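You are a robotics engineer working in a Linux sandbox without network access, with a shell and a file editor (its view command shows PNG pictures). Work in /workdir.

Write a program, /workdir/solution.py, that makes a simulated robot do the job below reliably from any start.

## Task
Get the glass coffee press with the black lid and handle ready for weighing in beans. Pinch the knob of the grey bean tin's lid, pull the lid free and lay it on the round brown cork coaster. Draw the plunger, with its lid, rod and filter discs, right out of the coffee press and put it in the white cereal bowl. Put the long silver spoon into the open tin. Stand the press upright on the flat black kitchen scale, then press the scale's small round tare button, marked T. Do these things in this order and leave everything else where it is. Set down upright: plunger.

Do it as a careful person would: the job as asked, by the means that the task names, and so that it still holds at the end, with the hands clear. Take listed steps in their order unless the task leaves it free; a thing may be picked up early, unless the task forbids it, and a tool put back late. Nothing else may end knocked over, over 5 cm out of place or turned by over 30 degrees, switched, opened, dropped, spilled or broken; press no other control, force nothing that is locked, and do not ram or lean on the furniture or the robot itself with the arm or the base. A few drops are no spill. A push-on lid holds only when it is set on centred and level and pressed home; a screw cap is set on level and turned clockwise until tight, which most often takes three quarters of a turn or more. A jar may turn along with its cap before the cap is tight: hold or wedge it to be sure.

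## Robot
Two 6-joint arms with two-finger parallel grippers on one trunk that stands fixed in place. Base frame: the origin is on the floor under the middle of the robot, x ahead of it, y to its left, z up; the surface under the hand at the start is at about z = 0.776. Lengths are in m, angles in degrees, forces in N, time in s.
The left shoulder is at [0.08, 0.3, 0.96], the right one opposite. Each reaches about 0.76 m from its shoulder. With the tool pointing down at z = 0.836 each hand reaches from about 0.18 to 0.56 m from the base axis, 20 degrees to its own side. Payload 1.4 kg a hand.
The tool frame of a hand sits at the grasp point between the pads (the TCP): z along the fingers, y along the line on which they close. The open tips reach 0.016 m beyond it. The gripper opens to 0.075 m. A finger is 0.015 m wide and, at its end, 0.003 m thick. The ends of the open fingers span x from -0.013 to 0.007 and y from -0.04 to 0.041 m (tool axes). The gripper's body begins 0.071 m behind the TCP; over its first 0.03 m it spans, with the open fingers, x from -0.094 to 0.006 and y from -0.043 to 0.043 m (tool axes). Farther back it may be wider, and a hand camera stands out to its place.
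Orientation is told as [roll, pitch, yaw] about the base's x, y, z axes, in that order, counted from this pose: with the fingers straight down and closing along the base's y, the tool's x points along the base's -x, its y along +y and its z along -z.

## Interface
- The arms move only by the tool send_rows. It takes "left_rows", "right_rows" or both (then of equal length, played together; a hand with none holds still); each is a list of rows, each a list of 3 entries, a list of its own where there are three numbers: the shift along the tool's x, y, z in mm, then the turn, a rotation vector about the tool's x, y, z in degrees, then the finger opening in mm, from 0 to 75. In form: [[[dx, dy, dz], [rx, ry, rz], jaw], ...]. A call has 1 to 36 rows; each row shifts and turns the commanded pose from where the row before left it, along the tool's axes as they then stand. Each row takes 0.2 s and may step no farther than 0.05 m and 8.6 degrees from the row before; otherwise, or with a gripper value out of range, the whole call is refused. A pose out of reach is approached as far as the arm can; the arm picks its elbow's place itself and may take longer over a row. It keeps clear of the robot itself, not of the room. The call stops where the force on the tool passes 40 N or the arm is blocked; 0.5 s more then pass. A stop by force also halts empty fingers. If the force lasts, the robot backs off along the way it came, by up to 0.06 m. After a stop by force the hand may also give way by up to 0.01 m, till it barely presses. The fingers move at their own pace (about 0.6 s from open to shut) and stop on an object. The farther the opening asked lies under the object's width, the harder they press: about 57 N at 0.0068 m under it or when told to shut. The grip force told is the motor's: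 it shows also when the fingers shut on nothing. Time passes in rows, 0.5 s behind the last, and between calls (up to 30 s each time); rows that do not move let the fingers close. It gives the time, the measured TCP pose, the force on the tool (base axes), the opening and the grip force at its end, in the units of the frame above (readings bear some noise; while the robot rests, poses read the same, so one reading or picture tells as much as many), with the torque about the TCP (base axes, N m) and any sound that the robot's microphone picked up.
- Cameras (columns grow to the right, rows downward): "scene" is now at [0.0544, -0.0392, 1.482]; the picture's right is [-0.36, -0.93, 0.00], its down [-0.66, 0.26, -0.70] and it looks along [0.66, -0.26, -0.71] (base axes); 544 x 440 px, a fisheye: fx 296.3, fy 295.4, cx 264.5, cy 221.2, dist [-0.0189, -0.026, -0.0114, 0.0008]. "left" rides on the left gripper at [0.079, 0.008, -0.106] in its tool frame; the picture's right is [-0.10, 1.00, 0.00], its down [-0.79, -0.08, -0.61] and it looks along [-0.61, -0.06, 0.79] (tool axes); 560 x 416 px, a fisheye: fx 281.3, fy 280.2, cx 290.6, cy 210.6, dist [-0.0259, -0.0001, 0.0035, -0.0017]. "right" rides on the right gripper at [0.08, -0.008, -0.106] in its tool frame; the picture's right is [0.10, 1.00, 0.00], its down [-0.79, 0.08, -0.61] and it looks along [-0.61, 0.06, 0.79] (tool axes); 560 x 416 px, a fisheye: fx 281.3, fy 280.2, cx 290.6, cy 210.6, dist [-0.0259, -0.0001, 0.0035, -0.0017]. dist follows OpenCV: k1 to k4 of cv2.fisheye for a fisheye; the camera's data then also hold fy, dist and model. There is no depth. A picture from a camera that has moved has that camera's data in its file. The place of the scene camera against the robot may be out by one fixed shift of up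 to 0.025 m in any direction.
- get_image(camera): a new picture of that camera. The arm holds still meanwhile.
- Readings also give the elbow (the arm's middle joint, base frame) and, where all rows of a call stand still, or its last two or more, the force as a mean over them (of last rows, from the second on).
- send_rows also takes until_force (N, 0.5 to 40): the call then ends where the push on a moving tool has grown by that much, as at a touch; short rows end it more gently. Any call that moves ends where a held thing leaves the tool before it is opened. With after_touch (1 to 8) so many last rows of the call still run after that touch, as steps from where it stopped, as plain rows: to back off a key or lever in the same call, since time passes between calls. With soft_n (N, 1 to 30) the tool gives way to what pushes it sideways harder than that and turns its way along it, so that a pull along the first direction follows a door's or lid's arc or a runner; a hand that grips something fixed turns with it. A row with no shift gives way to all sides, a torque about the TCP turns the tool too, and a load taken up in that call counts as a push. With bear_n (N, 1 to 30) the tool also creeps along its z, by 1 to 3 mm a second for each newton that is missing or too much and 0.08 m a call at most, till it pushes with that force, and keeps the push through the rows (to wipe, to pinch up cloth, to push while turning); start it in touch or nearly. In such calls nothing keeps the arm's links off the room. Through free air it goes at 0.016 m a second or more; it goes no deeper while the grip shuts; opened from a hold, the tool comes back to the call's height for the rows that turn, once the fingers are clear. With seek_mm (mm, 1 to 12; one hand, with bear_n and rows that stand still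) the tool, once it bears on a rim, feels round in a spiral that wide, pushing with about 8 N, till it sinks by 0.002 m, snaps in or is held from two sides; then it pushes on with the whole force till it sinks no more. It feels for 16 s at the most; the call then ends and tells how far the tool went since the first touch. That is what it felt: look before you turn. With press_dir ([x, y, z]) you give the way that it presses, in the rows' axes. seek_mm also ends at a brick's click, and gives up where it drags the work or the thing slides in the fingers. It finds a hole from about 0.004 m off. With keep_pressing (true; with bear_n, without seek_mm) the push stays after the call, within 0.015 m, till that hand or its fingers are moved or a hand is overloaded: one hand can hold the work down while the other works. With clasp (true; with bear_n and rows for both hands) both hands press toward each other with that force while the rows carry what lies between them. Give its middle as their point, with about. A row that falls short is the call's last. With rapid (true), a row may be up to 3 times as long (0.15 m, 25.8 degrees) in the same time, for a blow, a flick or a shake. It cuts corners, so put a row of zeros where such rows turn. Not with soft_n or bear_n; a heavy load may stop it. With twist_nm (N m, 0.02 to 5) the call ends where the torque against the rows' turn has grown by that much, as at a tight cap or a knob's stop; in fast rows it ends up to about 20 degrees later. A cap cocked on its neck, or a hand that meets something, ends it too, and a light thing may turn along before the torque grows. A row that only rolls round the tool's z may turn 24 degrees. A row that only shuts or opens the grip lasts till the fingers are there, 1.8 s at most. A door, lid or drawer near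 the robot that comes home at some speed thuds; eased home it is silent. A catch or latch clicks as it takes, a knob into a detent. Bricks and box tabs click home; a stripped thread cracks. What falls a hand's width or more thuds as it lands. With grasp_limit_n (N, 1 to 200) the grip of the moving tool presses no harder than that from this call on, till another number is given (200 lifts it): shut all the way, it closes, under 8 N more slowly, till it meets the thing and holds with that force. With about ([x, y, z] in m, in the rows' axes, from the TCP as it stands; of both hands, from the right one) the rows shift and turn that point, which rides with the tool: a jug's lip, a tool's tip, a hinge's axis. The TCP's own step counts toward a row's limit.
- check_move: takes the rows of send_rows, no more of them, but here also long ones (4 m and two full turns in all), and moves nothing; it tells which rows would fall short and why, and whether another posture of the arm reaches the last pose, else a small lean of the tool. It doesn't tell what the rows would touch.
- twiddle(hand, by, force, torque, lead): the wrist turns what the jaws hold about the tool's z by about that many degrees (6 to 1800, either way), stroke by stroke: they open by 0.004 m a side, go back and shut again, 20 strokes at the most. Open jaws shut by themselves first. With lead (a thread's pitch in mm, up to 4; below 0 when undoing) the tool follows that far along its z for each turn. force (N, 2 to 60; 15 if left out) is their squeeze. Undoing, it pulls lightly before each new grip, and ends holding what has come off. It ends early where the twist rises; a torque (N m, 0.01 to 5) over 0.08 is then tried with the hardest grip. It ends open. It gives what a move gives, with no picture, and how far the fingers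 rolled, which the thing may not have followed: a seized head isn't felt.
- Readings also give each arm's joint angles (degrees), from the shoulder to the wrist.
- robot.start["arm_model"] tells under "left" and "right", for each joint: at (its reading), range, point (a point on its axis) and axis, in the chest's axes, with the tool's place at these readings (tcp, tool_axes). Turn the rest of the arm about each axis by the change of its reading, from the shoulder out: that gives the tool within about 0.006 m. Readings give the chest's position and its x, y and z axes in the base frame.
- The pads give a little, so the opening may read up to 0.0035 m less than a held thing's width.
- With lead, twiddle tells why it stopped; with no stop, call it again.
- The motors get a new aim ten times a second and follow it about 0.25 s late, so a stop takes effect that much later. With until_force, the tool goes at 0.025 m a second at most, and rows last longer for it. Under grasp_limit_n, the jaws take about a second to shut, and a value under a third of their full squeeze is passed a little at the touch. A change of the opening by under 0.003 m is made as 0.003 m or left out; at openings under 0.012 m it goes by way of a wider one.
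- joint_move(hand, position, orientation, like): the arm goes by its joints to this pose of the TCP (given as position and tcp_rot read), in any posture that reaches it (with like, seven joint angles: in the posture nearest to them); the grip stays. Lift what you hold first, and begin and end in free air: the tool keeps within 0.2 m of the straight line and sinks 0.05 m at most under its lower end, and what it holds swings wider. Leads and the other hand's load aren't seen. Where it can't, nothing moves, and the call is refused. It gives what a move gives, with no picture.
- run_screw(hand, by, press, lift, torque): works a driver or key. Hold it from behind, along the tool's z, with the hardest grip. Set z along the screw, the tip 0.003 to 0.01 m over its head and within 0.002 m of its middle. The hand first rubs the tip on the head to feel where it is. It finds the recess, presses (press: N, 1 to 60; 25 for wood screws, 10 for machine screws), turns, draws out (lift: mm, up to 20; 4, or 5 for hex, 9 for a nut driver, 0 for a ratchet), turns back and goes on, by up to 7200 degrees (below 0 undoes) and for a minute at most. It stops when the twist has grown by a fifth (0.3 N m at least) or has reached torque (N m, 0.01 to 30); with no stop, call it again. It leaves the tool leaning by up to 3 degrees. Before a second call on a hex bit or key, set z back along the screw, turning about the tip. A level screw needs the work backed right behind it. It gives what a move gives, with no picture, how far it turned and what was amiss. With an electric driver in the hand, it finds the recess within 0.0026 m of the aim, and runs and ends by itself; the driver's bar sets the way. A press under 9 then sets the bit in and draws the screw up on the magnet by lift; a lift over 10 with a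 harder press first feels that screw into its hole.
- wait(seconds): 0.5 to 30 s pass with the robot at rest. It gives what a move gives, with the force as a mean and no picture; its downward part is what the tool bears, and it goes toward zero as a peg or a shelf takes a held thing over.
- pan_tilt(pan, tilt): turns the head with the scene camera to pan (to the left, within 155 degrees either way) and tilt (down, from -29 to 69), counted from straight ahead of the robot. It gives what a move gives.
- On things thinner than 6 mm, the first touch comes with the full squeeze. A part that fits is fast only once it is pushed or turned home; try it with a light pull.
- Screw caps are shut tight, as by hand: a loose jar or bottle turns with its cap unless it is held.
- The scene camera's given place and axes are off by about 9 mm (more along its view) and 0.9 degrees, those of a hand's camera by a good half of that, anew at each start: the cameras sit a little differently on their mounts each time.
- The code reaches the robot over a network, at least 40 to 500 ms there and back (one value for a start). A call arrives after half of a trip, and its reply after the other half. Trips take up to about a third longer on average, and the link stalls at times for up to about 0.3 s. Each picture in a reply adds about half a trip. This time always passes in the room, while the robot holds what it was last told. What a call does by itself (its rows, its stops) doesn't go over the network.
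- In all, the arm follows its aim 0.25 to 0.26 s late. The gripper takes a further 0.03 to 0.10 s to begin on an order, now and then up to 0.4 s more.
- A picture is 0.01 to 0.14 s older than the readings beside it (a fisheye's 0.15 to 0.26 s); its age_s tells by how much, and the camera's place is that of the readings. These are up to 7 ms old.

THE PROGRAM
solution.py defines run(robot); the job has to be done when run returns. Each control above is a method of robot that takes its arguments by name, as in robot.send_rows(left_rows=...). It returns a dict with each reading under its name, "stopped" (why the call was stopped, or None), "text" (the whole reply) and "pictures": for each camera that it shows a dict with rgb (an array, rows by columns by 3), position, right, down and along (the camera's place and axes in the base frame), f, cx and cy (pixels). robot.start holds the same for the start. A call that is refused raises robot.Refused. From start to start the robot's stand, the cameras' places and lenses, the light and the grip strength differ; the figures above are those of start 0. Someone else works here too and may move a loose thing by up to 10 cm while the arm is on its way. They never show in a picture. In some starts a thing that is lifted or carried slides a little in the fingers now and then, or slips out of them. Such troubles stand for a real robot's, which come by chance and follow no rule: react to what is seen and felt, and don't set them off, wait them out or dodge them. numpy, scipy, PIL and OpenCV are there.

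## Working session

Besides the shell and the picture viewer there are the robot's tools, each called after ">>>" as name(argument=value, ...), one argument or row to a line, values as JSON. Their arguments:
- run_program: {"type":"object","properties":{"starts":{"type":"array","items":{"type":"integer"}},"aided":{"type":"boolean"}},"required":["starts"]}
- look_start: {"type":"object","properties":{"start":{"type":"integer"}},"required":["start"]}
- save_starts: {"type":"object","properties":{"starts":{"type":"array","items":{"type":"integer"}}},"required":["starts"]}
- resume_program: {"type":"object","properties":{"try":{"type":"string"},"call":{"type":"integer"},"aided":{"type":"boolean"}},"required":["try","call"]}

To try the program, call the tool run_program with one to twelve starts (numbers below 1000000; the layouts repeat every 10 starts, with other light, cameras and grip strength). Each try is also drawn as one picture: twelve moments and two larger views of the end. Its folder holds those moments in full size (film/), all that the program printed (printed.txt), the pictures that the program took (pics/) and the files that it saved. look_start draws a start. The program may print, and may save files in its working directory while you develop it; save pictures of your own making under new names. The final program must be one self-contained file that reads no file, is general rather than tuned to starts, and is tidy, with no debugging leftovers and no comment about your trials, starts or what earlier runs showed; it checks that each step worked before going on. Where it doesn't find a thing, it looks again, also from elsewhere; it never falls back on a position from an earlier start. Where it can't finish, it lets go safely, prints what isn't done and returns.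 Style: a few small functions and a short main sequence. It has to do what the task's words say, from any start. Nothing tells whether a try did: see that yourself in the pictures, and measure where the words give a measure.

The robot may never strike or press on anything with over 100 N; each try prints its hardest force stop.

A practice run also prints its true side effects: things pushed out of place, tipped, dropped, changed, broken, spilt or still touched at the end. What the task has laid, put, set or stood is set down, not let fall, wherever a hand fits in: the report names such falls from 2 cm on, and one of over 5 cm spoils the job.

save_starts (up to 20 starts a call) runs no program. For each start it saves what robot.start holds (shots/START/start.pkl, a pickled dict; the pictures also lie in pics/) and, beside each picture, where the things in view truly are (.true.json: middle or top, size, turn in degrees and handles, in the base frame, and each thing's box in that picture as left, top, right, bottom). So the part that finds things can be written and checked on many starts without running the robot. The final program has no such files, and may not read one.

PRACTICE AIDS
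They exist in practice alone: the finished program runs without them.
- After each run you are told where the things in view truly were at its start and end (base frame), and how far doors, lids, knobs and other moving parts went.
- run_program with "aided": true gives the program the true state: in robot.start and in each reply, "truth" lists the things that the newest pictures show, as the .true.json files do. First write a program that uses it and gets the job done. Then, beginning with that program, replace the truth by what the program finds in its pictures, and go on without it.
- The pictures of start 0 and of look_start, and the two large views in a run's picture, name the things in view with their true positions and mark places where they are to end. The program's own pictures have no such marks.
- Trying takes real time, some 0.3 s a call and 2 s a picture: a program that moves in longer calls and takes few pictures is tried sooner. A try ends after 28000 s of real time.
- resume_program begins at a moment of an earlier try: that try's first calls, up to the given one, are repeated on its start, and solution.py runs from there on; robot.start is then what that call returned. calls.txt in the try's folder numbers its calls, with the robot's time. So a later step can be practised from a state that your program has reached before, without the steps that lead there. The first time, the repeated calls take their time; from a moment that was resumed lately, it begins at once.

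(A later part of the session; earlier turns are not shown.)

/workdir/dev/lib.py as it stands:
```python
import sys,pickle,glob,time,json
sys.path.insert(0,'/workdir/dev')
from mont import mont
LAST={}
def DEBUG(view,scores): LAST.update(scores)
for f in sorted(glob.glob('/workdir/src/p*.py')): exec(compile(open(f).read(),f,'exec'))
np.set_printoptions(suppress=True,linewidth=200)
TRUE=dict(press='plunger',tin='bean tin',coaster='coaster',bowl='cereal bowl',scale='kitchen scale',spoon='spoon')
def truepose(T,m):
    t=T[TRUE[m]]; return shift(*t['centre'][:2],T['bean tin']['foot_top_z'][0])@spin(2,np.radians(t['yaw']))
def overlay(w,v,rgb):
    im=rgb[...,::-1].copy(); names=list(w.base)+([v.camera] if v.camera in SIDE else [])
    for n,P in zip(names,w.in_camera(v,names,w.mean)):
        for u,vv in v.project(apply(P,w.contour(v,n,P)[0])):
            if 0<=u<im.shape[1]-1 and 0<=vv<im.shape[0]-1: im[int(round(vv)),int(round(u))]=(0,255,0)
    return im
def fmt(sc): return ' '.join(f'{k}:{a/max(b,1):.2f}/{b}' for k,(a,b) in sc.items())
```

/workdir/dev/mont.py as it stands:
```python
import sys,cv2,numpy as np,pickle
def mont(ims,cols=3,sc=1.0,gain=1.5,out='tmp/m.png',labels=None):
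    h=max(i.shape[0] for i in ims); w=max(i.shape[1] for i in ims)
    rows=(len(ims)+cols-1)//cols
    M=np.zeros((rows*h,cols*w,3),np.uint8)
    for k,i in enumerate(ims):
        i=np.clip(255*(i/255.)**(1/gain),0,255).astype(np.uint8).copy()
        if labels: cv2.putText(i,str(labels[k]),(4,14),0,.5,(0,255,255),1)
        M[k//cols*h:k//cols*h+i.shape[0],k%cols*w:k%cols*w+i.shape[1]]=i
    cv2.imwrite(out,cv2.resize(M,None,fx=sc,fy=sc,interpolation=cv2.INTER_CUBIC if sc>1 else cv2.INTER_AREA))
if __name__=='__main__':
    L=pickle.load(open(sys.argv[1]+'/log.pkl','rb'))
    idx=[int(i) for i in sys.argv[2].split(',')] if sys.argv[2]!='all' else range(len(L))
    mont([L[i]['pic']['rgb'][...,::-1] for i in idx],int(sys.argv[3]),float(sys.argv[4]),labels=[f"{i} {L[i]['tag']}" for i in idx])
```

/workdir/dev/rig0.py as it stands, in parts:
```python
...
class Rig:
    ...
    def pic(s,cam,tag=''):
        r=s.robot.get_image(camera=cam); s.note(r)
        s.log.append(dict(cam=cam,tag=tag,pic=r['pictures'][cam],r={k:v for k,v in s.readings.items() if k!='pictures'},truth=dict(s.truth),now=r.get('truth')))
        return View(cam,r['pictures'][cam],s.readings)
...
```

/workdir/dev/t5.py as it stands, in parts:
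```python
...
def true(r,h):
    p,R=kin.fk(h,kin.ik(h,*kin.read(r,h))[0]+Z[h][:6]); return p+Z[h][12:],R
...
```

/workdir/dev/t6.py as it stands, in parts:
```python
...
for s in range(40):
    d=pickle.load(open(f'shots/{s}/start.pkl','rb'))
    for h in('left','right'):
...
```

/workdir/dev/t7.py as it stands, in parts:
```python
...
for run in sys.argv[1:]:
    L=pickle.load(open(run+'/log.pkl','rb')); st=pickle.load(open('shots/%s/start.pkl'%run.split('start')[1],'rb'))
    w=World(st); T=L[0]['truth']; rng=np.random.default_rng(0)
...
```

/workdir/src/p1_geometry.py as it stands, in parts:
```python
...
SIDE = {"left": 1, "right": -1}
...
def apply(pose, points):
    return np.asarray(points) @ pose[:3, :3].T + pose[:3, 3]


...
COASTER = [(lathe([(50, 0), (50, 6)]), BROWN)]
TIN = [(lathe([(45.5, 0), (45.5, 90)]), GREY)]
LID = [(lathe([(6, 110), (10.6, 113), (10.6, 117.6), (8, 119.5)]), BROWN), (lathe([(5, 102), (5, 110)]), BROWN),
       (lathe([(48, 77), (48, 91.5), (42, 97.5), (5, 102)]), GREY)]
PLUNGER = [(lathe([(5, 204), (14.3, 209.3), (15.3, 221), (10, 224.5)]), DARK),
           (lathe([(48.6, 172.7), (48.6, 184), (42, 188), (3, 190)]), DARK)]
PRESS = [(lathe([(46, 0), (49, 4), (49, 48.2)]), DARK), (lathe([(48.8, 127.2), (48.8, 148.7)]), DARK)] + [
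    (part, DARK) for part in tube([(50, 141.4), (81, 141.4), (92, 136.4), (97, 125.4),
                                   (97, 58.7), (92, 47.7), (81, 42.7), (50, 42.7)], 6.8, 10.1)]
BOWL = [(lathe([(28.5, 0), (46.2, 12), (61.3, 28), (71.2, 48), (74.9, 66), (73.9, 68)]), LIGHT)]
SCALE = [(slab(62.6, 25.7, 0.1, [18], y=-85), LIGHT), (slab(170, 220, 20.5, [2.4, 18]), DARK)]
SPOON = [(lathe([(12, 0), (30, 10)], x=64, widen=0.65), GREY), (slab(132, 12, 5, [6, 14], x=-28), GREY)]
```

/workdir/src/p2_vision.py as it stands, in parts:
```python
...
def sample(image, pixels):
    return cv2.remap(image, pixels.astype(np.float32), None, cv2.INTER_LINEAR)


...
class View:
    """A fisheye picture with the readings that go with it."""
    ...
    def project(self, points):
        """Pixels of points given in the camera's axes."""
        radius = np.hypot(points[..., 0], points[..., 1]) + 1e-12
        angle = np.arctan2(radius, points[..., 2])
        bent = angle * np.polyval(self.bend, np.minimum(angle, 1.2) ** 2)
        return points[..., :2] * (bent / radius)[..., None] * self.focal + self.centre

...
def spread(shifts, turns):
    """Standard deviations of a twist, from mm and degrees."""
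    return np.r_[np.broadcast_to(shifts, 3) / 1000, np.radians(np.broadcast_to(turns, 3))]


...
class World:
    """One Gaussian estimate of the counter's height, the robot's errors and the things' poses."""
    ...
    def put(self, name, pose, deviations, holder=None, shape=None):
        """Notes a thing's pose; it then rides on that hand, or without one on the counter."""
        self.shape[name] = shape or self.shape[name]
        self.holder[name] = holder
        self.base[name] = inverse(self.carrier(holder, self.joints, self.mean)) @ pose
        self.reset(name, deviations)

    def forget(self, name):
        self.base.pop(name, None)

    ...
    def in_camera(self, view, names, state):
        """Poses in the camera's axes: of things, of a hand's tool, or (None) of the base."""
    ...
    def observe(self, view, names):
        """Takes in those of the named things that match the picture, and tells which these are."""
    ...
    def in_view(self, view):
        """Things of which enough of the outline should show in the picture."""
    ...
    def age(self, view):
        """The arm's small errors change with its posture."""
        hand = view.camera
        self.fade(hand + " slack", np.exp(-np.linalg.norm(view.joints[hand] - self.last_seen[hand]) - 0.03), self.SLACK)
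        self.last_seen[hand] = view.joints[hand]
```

```bash
cd /workdir && tail -n +14 runs/011_start3/out.txt | sed "s/'size': \[[^]]*\], //; s/'//g" | cut -c1-190
```

```text
straight 33.8 err [-1.  -0.6  1.4] 0.3 lag [ 0.4 -0.8 -0.7  1.2  0.5  0.4] F [-0.1, -0.1, 4.8] w 0.0205 51.2 q [ 10.  16. 128.  12.  89.  -5.]
grip 0.0505 0.1
straight 39.2 err [-1.3 -0.5 -0.6] 0.3 lag [ 0.4  0.6  0.5 -0.4  0.2  0.1] F [0.1, 1.0, -3.7] w 0.0505 0.0 q [ 10. -11. 120.  46.  89.  -5.]
STOP None [left hand out of reach, approached as far as the arm can]
   extra {left hand out of reach, approached as far as the arm can: row 11 (row 11: joint 4 at its end (1 is at the shoulder); short by 0.016 m and 8.0 degrees)}
swing 42.2 err [-49.2  -7.2  30.1] 23.2 lag [0. 0. 0. 0. 0. 0.] F [-10.1, 0.5, -5.2] w 0.0396 0.1 q [ 5. 46. 41. 87. 89. 62.]
  look 3 left spoon far left:0.87/114 tin:0.69/33 scale:0.90/34
straight 46.9 err [-2.9  2.8 -2. ] 0.9 lag [-0.1 -0.5  0.8  0.1 -0.2 -0.3] F [-11.3, -1.0, -1.4] w 0.0396 0.1 q [-3. 66. 36. 78. 90. 76.]
  look 4 left spoon near left:0.86/115
straight 50.4 err [-2.7  0.2 -3. ] 0.7 lag [-0.3 -0.9  0.8  0.   0.   0.4] F [4.1, 0.3, 2.5] w 0.0393 0.0 q [-3. 68. 45. 68. 89. 76.]
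 settle 51.3 err [-1.3  0.4 -2.4] 0.4 lag [-0.3 -0.7  1.  -0.  -0.   0.5] F [1.9, 0.4, 0.2] w 0.0396 0.1 q [-3. 68. 44. 68. 89. 75.]
grip 0.0106 51.1
      T spoon {centre: [0.563, 0.233, 0.777], yaw: -95.0, tilt: 0, foot_top_z: [0.769, 0.786], handles: [[0.565, 0.259, 0.777]]}
STOP None [left hand out of reach, approached as far as the arm can]
   extra {left hand out of reach, approached as far as the arm can: row 9 (row 9: joint 4 at its end (1 is at the shoulder); short by 0.013 m and 0.0 degrees)}
straight 56.8 err [-11.   -0.7 -50.6] 0.7 lag [0. 0. 0. 0. 0. 0.] F [-2.8, -0.6, -2.1] w 0.0106 51.2 q [-3. 64. 29. 88. 89. 75.]
      T spoon {centre: [0.551, 0.232, 0.876], yaw: -95.0, tilt: 1, foot_top_z: [0.867, 0.885], handles: [[0.553, 0.258, 0.876]]}
swing 61.4 err [-0.4  0.9  1.1] 0.6 lag [ 0.1 -0.  -0.4  0.6  0.6  0.1] F [8.6, -2.9, 2.4] w 0.0106 50.7 q [25. 14. 91. 15. 90. -5.]
      T spoon {centre: [0.511, 0.094, 0.998], yaw: 157.0, tilt: 60, foot_top_z: [0.912, 1.084], handles: [[0.524, 0.089, 1.02]]}
straight 64.9 err [-0.5  1.   5.4] 0.6 lag [ 0.3 -1.2 -0.7  1.1  0.9  0.2] F [0.1, -0.3, 2.0] w 0.0106 51.3 q [25. 18. 98.  4. 90. -5.]
      T spoon {centre: [0.521, 0.09, 0.953], yaw: 156.0, tilt: 60, foot_top_z: [0.866, 1.039], handles: [[0.533, 0.085, 0.975]]}
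straight 67.8 err [-0.1  0.7  5.6] 0.4 lag [ 0.2 -0.  -0.8  1.2  0.5 -0.2] F [4.7, -2.9, 0.7] w 0.0106 50.8 q [ 25.  15. 110.  -6.  90.  -5.]
      T spoon {centre: [0.504, 0.097, 0.912], yaw: 156.0, tilt: 60, foot_top_z: [0.826, 0.999], handles: [[0.516, 0.092, 0.935]]}
straight 70.2 err [-1.2  0.5  1.9] 0.4 lag [ 0.4 -1.1 -0.1  0.5  0.8 -0.4] F [3.7, -2.0, 1.5] w 0.0106 50.4 q [ 25.  16. 115. -11.  90.  -5.]
      T spoon {centre: [0.494, 0.101, 0.889], yaw: 156.0, tilt: 60, foot_top_z: [0.802, 0.975], handles: [[0.506, 0.096, 0.911]]}
straight 72.0 err [-1.9  0.9  5.5] 0.6 lag [ 0.4 -1.7 -0.   0.7  0.7 -0.4] F [1.1, -0.4, 0.9] w 0.0106 50.8 q [ 25.  17. 118. -15.  90.  -5.]
      T spoon {centre: [0.489, 0.104, 0.878], yaw: 156.0, tilt: 61, foot_top_z: [0.791, 0.965], handles: [[0.502, 0.098, 0.901]]}
straight 74.0 err [-0.3  0.4  7. ] 0.9 lag [ 0.3 -1.7 -0.2  0.6  0.7 -0.5] F [-0.1, 0.0, 1.9] w 0.0106 50.8 q [ 25.  18. 121. -19.  90.  -5.]
      T spoon {centre: [0.487, 0.105, 0.864], yaw: 156.0, tilt: 61, foot_top_z: [0.777, 0.951], handles: [[0.499, 0.099, 0.887]]}
grip 0.0403 0.1
straight 79.6 err [-1.3 -1.5  8.2] 1.3 lag [ 0.2 -0.7 -0.4 -0.6  0.1 -0.4] F [4.3, -0.5, 1.0] w 0.0403 0.1 q [ 26.  -8. 135.  -6.  91.  -5.]
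      T spoon {centre: [0.501, 0.098, 0.848], yaw: 155.0, tilt: 47, foot_top_z: [0.772, 0.923], handles: [[0.518, 0.09, 0.867]]}
      T bean tin {centre: [0.471, 0.11, 0.814], yaw: -96.0, tilt: 0, foot_top_z: [0.769, 0.859]}
park 84.0 err [-1.2 -1.6 -1.4] 0.9 lag [-0.5 -0.4  0.6 -0.1 -0.8  0.3] F [1.2, -1.1, -3.8] w 0.0403 0.0 q [-48. -14.  99.  66.  85. -12.]
swing 87.9 err [ 1.2 -2.3  0. ] 0.4 lag [-0.5  0.3 -0.5  0.6 -0.3 -0.3] F [3.4, 1.1, 3.5] w 0.0601 0.1 q [ 26. -15. 114.  32.  90.  -0.]
  look 19 right press far right:0.92/105 press:0.77/135 tin:0.68/95
  look 20 scene  press:0.68/127 tin:0.65/95 bowl:0.56/47 scale:0.78/90
straight 94.8 err [-0.1 -0.3 -1.9] 0.5 lag [-0.2 -0.3  0.2  1.   0.1 -0.4] F [-4.3, -1.8, -0.7] w 0.0601 0.2 q [ 27.   2. 113.  13.  89.   2.]
grip 0.0294 51.1
straight 102.0 err [-1.6 -0.1 -9. ] 1.9 lag [-0.1 -0.1  0.9  0.4  0.1 -0.1] F [-4.1, -2.6, -6.4] w 0.0297 51.9 q [27. 11. 59. 59. 89.  2.]
straight 105.3 err [-1.7 -1.2 -5.8] 1.2 lag [-0.   0.6  0.7  1.   0.1 -0.1] F [2.8, 1.1, 0.3] w 0.0297 50.5 q [ 1.  2. 67. 57. 89.  1.]
straight 108.0 err [-2.9  0.  -6.8] 1.4 lag [-0.2  1.  -0.1  1.2 -0.3 -0.3] F [5.8, 0.2, 1.9] w 0.0297 50.8 q [  1.  -8. 112.  23.  89.   2.]
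straight 110.5 err [-3.2 -0.8 -0.4] 0.9 lag [ 0.  -0.8 -0.6  1.7  0.4 -0.3] F [0.5, -0.9, 5.9] w 0.0297 51.0 q [  1.  -5. 122.  11.  89.   2.]
grip 0.0597 0.1
straight 115.2 err [-0.1 -0.2 -0. ] 0.2 lag [-0.   0.6  0.5 -0.5  0.1 -0. ] F [1.2, 0.2, -2.3] w 0.0597 0.1 q [  1. -21. 121.  27.  89.   2.]
      T plunger {centre: [0.461, -0.291, 0.885], yaw: -121.0, tilt: 2, foot_top_z: [0.782, 0.988], handles: [[0.459, -0.292, 0.978]]}
      T cereal bowl {centre: [0.463, -0.29, 0.803], yaw: -96.0, tilt: 0, foot_top_z: [0.769, 0.837]}
swing 117.2 err [ 0.5 -0.3 -0.7] 1.0 lag [-0.4  0.4 -0.6  0.9 -0.6 -0.4] F [2.3, 1.1, 1.6] w 0.0446 0.1 q [ 37. -31. 148.  -3. 129.  19.]
straight 119.2 err [-0.7 -0.4 -0.6] 0.1 lag [-0.1 -0.6 -0.3  0.4 -0.2 -0.3] F [-1.4, 0.4, 4.1] w 0.0446 0.1 q [ 37. -13. 165. -38. 129.  19.]
  look 22 right handle far right:0.72/112 press:0.76/211 tin:0.93/40 bowl:0.64/95 scale:0.11/33
straight 122.4 err [ 1.   0.1 -1.3] 0.1 lag [ 0.2  0.2  0.4 -0.3  0.4  0.2] F [-6.3, -1.3, 2.9] w 0.0446 0.0 q [ 30.  -2. 162. -50. 122.  15.]
  look 23 right handle near right:0.62/112 press:0.69/204 tin:0.90/29 bowl:0.60/95
straight 126.1 err [-2.4 -0.4 -4.2] 0.9 lag [ 0.4 -0.3  0.6  0.9  0.5  0.3] F [-4.4, -0.2, 1.5] w 0.0446 0.0 q [ 24.  12. 155. -58. 117.  12.]
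 settle 127.0 err [-0.2 -0.6 -2.8] 0.7 lag [0.3 0.1 0.4 1.5 0.3 0.2] F [-2.7, 0.5, 0.6] w 0.0446 0.1 q [ 24.  11. 155. -58. 117.  12.]
grip 0.0139 51.1
      T coffee press {centre: [0.451, -0.137, 0.855], yaw: -90.0, tilt: 0, foot_top_z: [0.769, 0.942], handles: [[0.452, -0.207, 0.864]]}
straight 132.4 err [-18.   -5.9 -31.6] 7.9 lag [ 0.3  2.   1.7  4.1 -0.1 -0.9] F [1.2, 0.2, -7.8] w 0.0139 51.0 q [ 24.  -5. 150. -36. 117.  12.]
      T coffee press {centre: [0.431, -0.145, 0.877], yaw: -88.0, tilt: 8, foot_top_z: [0.781, 0.973], handles: [[0.434, -0.214, 0.89]]}
 settle 134.9 err [-0.8 -2.6 -2.5] 2.0 lag [ 0.2  2.2  1.1  5.7  0.2 -2. ] F [-1.2, -1.3, -7.4] w 0.0139 51.2 q [ 24.  -6. 149. -40. 117.  13.]
 settle 135.8 err [3.2 0.4 4.3] 0.7 lag [ 0.1  2.2  0.6  5.3  0.2 -2.3] F [3.4, 2.1, -4.0] w 0.0139 51.4 q [ 24.  -6. 149. -42. 117.  15.]
      T coffee press {centre: [0.454, -0.137, 0.917], yaw: -89.0, tilt: 0, foot_top_z: [0.83, 1.004], handles: [[0.454, -0.207, 0.926]]}
straight 140.6 err [-12.8  -7.  -37.4] 6.4 lag [ 0.1  0.9  1.6  3.   1.  -1.1] F [-12.3, -1.9, -2.9] w 0.0139 50.7 q [ 13.  48.  76. -16.  92.   2.]
      T coffee press {centre: [0.686, -0.093, 0.879], yaw: -72.0, tilt: 8, foot_top_z: [0.786, 0.973], handles: [[0.709, -0.159, 0.889]]}
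straight 143.2 err [ -3.9  -1.7 -12.7] 2.3 lag [-0.   0.  -0.5  2.1  0.5 -0.9] F [0.7, 0.0, 0.6] w 0.0139 51.4 q [ 13.  50.  79. -22.  92.   3.]
      T coffee press {centre: [0.696, -0.089, 0.876], yaw: -72.0, tilt: 4, foot_top_z: [0.787, 0.966], handles: [[0.718, -0.155, 0.885]]}
straight 145.0 err [0.7 1.4 3.6] 0.5 lag [ 0.1 -0.8 -0.6  0.4  0.3 -0.4] F [-3.4, -1.4, 2.2] w 0.0139 51.0 q [ 13.  52.  81. -25.  92.   3.]
      T coffee press {centre: [0.701, -0.086, 0.874], yaw: -72.0, tilt: 1, foot_top_z: [0.786, 0.962], handles: [[0.723, -0.153, 0.882]]}
straight 146.6 err [ 2.2 -0.6  7.9] 1.1 lag [ 0.1 -1.1 -0.5  0.1  0.1 -0.4] F [-0.1, 0.0, 1.7] w 0.0139 51.2 q [ 13.  53.  81. -26.  92.   3.]
      T coffee press {centre: [0.702, -0.086, 0.873], yaw: -72.0, tilt: 1, foot_top_z: [0.786, 0.961], handles: [[0.723, -0.153, 0.882]]}
grip 0.0399 0.0
straight 152.5 err [-0.5  0.1 -3.9] 0.4 lag [-0.2  1.  -0.4  0.5 -0.2 -0.3] F [7.7, 1.4, -2.7] w 0.0399 0.0 q [ 14.  36. 103. -33.  93.   3.]
      T coffee press {centre: [0.701, -0.085, 0.873], yaw: -72.0, tilt: 0, foot_top_z: [0.787, 0.96], handles: [[0.723, -0.152, 0.882]]}
straight 156.3 err [-0.3 -0.7 -0.9] 0.0 lag [-0.2 -0.6  0.9 -0.8 -0.3 -0.3] F [-9.1, -2.2, -4.7] w 0.0399 0.1 q [14. 27. 71. 10. 93.  3.]
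swing 158.7 err [-57.2 -21.8 -56.6] 4.9 lag [ -0.1  -4.4   9.6 -10.1  -0.4  -0.4] F [-7.2, -2.5, -5.8] w 0.0 39.3 q [21. 56. 15. 92. 95. 26.]
straight 160.9 err [-24.   -5.3  -9.6] 0.9 lag [ 0.1 -3.9  7.1 -3.6 -0.4 -0.4] F [1.5, 0.3, 1.1] w 0.0 39.9 q [21. 70. 14. 79. 96. 26.]
  look 34 right T far tin:0.49/24 bowl:0.27/35 scale:0.22/99
straight 164.2 err [-5.7 -2.2  0.5] 0.9 lag [ 0.2 -4.5  7.8 -3.8 -0.3 -0.2] F [1.3, 1.2, 0.1] w 0.0 39.1 q [20. 77. 14. 72. 96. 26.]
  look 35 right T near scale:0.20/97
straight 168.0 err [-1.6 -1.5  0.2] 0.6 lag [ 0.1 -3.   5.1 -2.3 -0.  -0. ] F [-3.1, -1.0, 0.8] w 0.0 39.7 q [20. 79. 14. 70. 95. 26.]
      T kitchen scale tare button {centre: [0.593, -0.109, 0.788], handles: [[0.593, -0.109, 0.789]], now: -0.0}
straight 169.8 err [ 1.  -4.3  3.4] 0.6 lag [-0.5 -1.2  0.8 -0.   0.   0.1] F [-1.4, -0.6, 2.3] w 0.0 39.5 q [21. 80. 14. 69. 95. 26.]
      T kitchen scale tare button {centre: [0.593, -0.109, 0.788], handles: [[0.593, -0.109, 0.789]], now: -0.0}
straight 171.6 err [ 1.  -2.1  8. ] 0.7 lag [-0.4 -2.   1.6  0.1  0.  -0.1] F [-1.5, -1.8, 4.2] w 0.0 39.8 q [21. 81. 14. 68. 95. 26.]
      T kitchen scale tare button {centre: [0.593, -0.109, 0.788], handles: [[0.593, -0.109, 0.789]], now: -0.0}
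straight 173.5 err [ 1.7 -7.3 12.2] 1.1 lag [-0.8 -3.4  3.3  0.   0.7 -0.2] F [-1.4, -2.4, 5.1] w 0.0 39.4 q [21. 81. 14. 67. 95. 26.]
      T kitchen scale tare button {centre: [0.593, -0.109, 0.788], handles: [[0.593, -0.109, 0.789]], now: -0.0}
straight 176.3 err [ 0.9  1.  17.6] 1.0 lag [-0.1 -2.2 -1.8  2.5  0.6 -0.2] F [-1.4, -1.0, 7.0] w 0.0 39.2 q [21. 80. 19. 64. 95. 26.]
      T kitchen scale tare button {centre: [0.593, -0.109, 0.788], handles: [[0.593, -0.109, 0.789]], now: -0.0}
straight 179.1 err [-0.2 -0.7 22.2] 0.8 lag [ 0.2 -2.6 -1.5  2.8  0.6 -0.6] F [0.1, -0.1, 9.3] w 0.0 39.8 q [20. 79. 23. 62. 95. 26.]
      T kitchen scale tare button {centre: [0.593, -0.109, 0.788], handles: [[0.593, -0.109, 0.789]], now: -0.0}
straight 181.4 err [-20.7  -8.2  -9.4] 0.4 lag [ 0.1 -0.3  2.6 -1.6  0.2 -0.2] F [5.5, 2.0, -1.4] w 0.0 39.2 q [20. 71. 14. 78. 95. 26.]
straight 185.0 err [-54.8 -18.9 -54.7] 5.9 lag [ -0.1  -2.9   7.9 -10.4  -0.5   0.3] F [3.8, 0.6, -1.2] w 0.0 39.2 q [21. 55. 14. 93. 95. 26.]
```

```bash
cd /workdir && python3 dev/mont.py runs/011_start3 3,4,6,10,18,22,25,28,33,34,35,42 4 0.8
```

```text
(no output)
```

View /workdir/tmp/m.png

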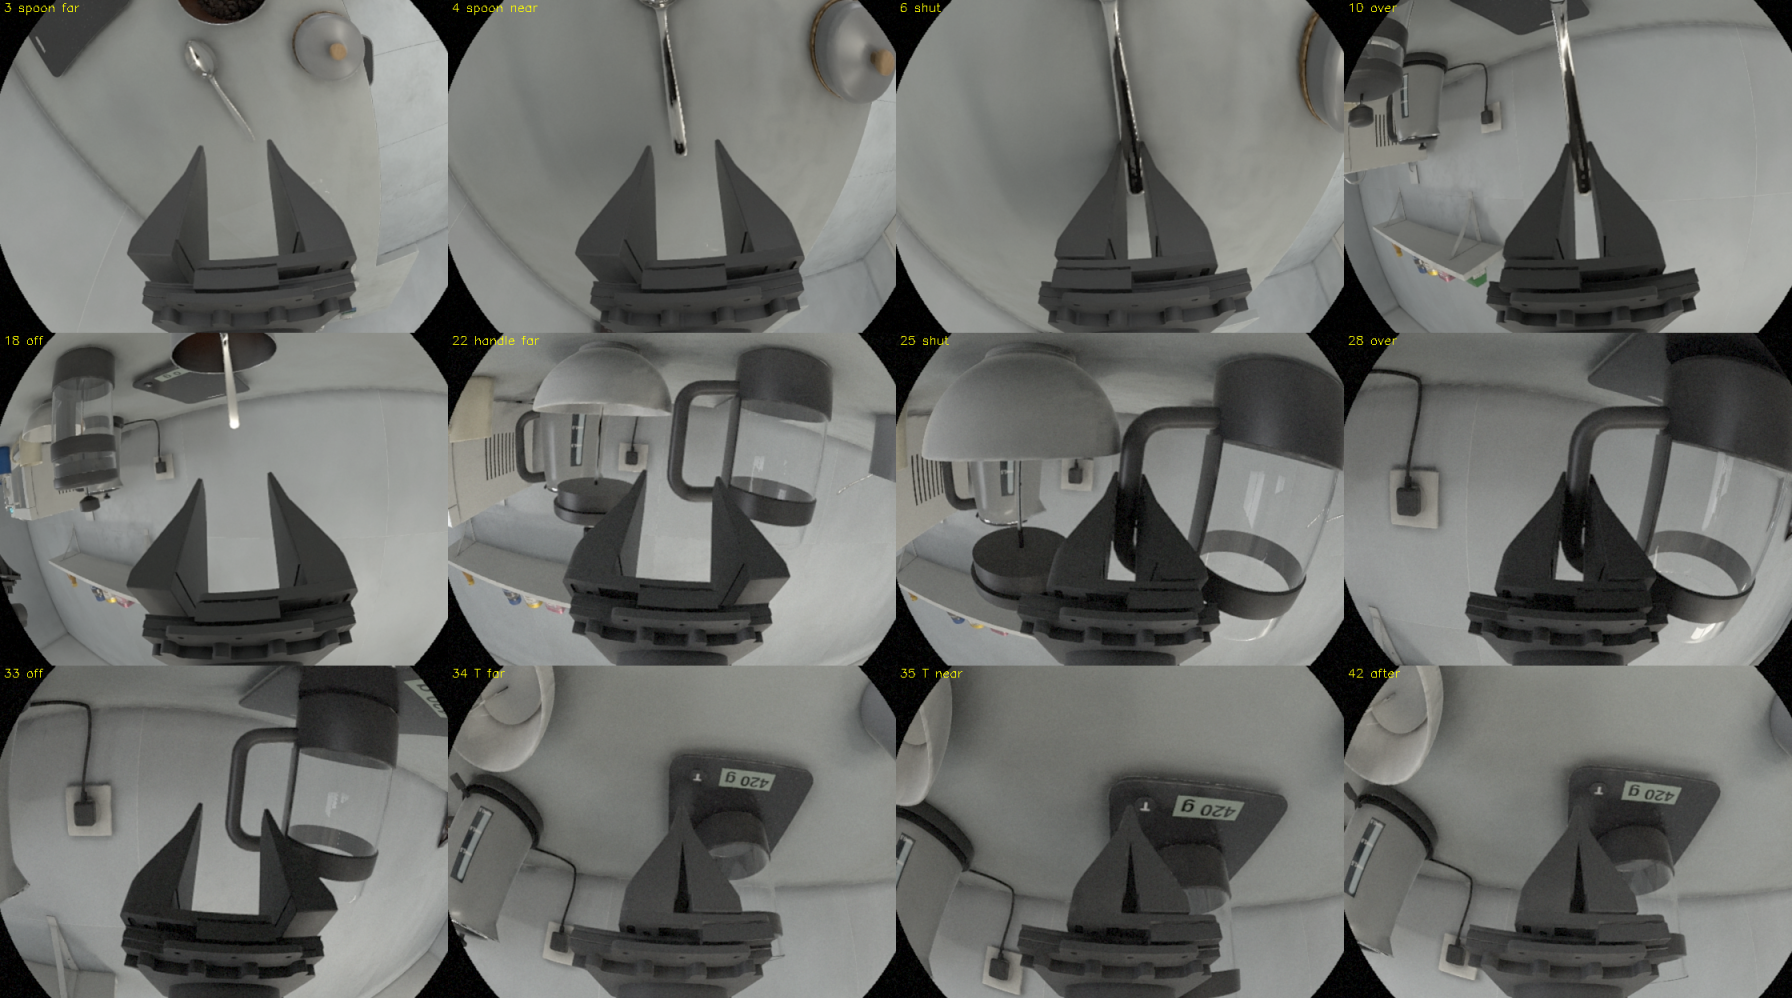

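```bash
cd /workdir && cat > dev/t8.py <<'EOF'
from lib import *
run='runs/011_start3'
L=pickle.load(open(run+'/log.pkl','rb')); st=pickle.load(open('shots/3/start.pkl','rb'))
w=World(st); T=L[0]['truth']
for m,sh in dict(press=PLUNGER+PRESS,tin=LID+TIN,coaster=COASTER,bowl=BOWL,scale=SCALE,spoon=SPOON).items():
    P=truepose(T,m); P[2,3]=w.counter; w.put(m,P,spread([1,1,.1],[.01,.01,1]),shape=sh)
ims=[]
def rect(w,v,P,rgb,s=4):
    g=np.dstack([*np.meshgrid(np.arange(-110,110,1/s),np.arange(-30,30,1/s)),np.full((60*s,220*s),10)])/1000
    return sample(rgb[...,::-1],v.project(apply(P,g)))
for i,l in enumerate(L[:5]):
    v=View(l['cam'],l['pic'],l['r']); w.joints=v.joints
    if i==3: w.shape['tin']=TIN; w.forget('coaster')
    if v.camera in SIDE: w.age(v); w.observe(v,[v.camera])
    w.observe(v,w.in_view(v))
    if i>0:
        im=rect(w,v,w.in_camera(v,['spoon'],w.mean)[0],l['pic']['rgb']).copy()
        for x in range(-100,101,10):
            for y in range(-20,21,10): cv2.circle(im,((x+110)*4,(y+30)*4),1,(0,0,255),-1)
        ims.append(im)
top=np.vstack([np.hstack(ims[:2]),np.hstack(ims[2:])])
small=[]
for s in range(60):
    st=pickle.load(open(f'shots/{s}/start.pkl','rb')); th={}
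    for f in glob.glob(f'shots/{s}/pics/*scene*.true.json'):
        for t in json.load(open(f))['things']: th[t['name']]=t
    if 'spoon' not in th or 'bean tin' not in th: continue
    w=World(st); v=View('scene',st['pictures']['scene'],st)
    small.append(rect(w,v,w.in_camera(v,[None],w.mean)[0]@truepose(th,'spoon'),st['pictures']['scene']['rgb'],2))
small=small[:24]
bot=np.vstack([np.hstack(small[i:i+4]) for i in range(0,24,4)])
mont([np.vstack([top,bot])],1,.9)
EOF
OMP_NUM_THREADS=1 python3 dev/t8.py
```

```text
(no output)
```

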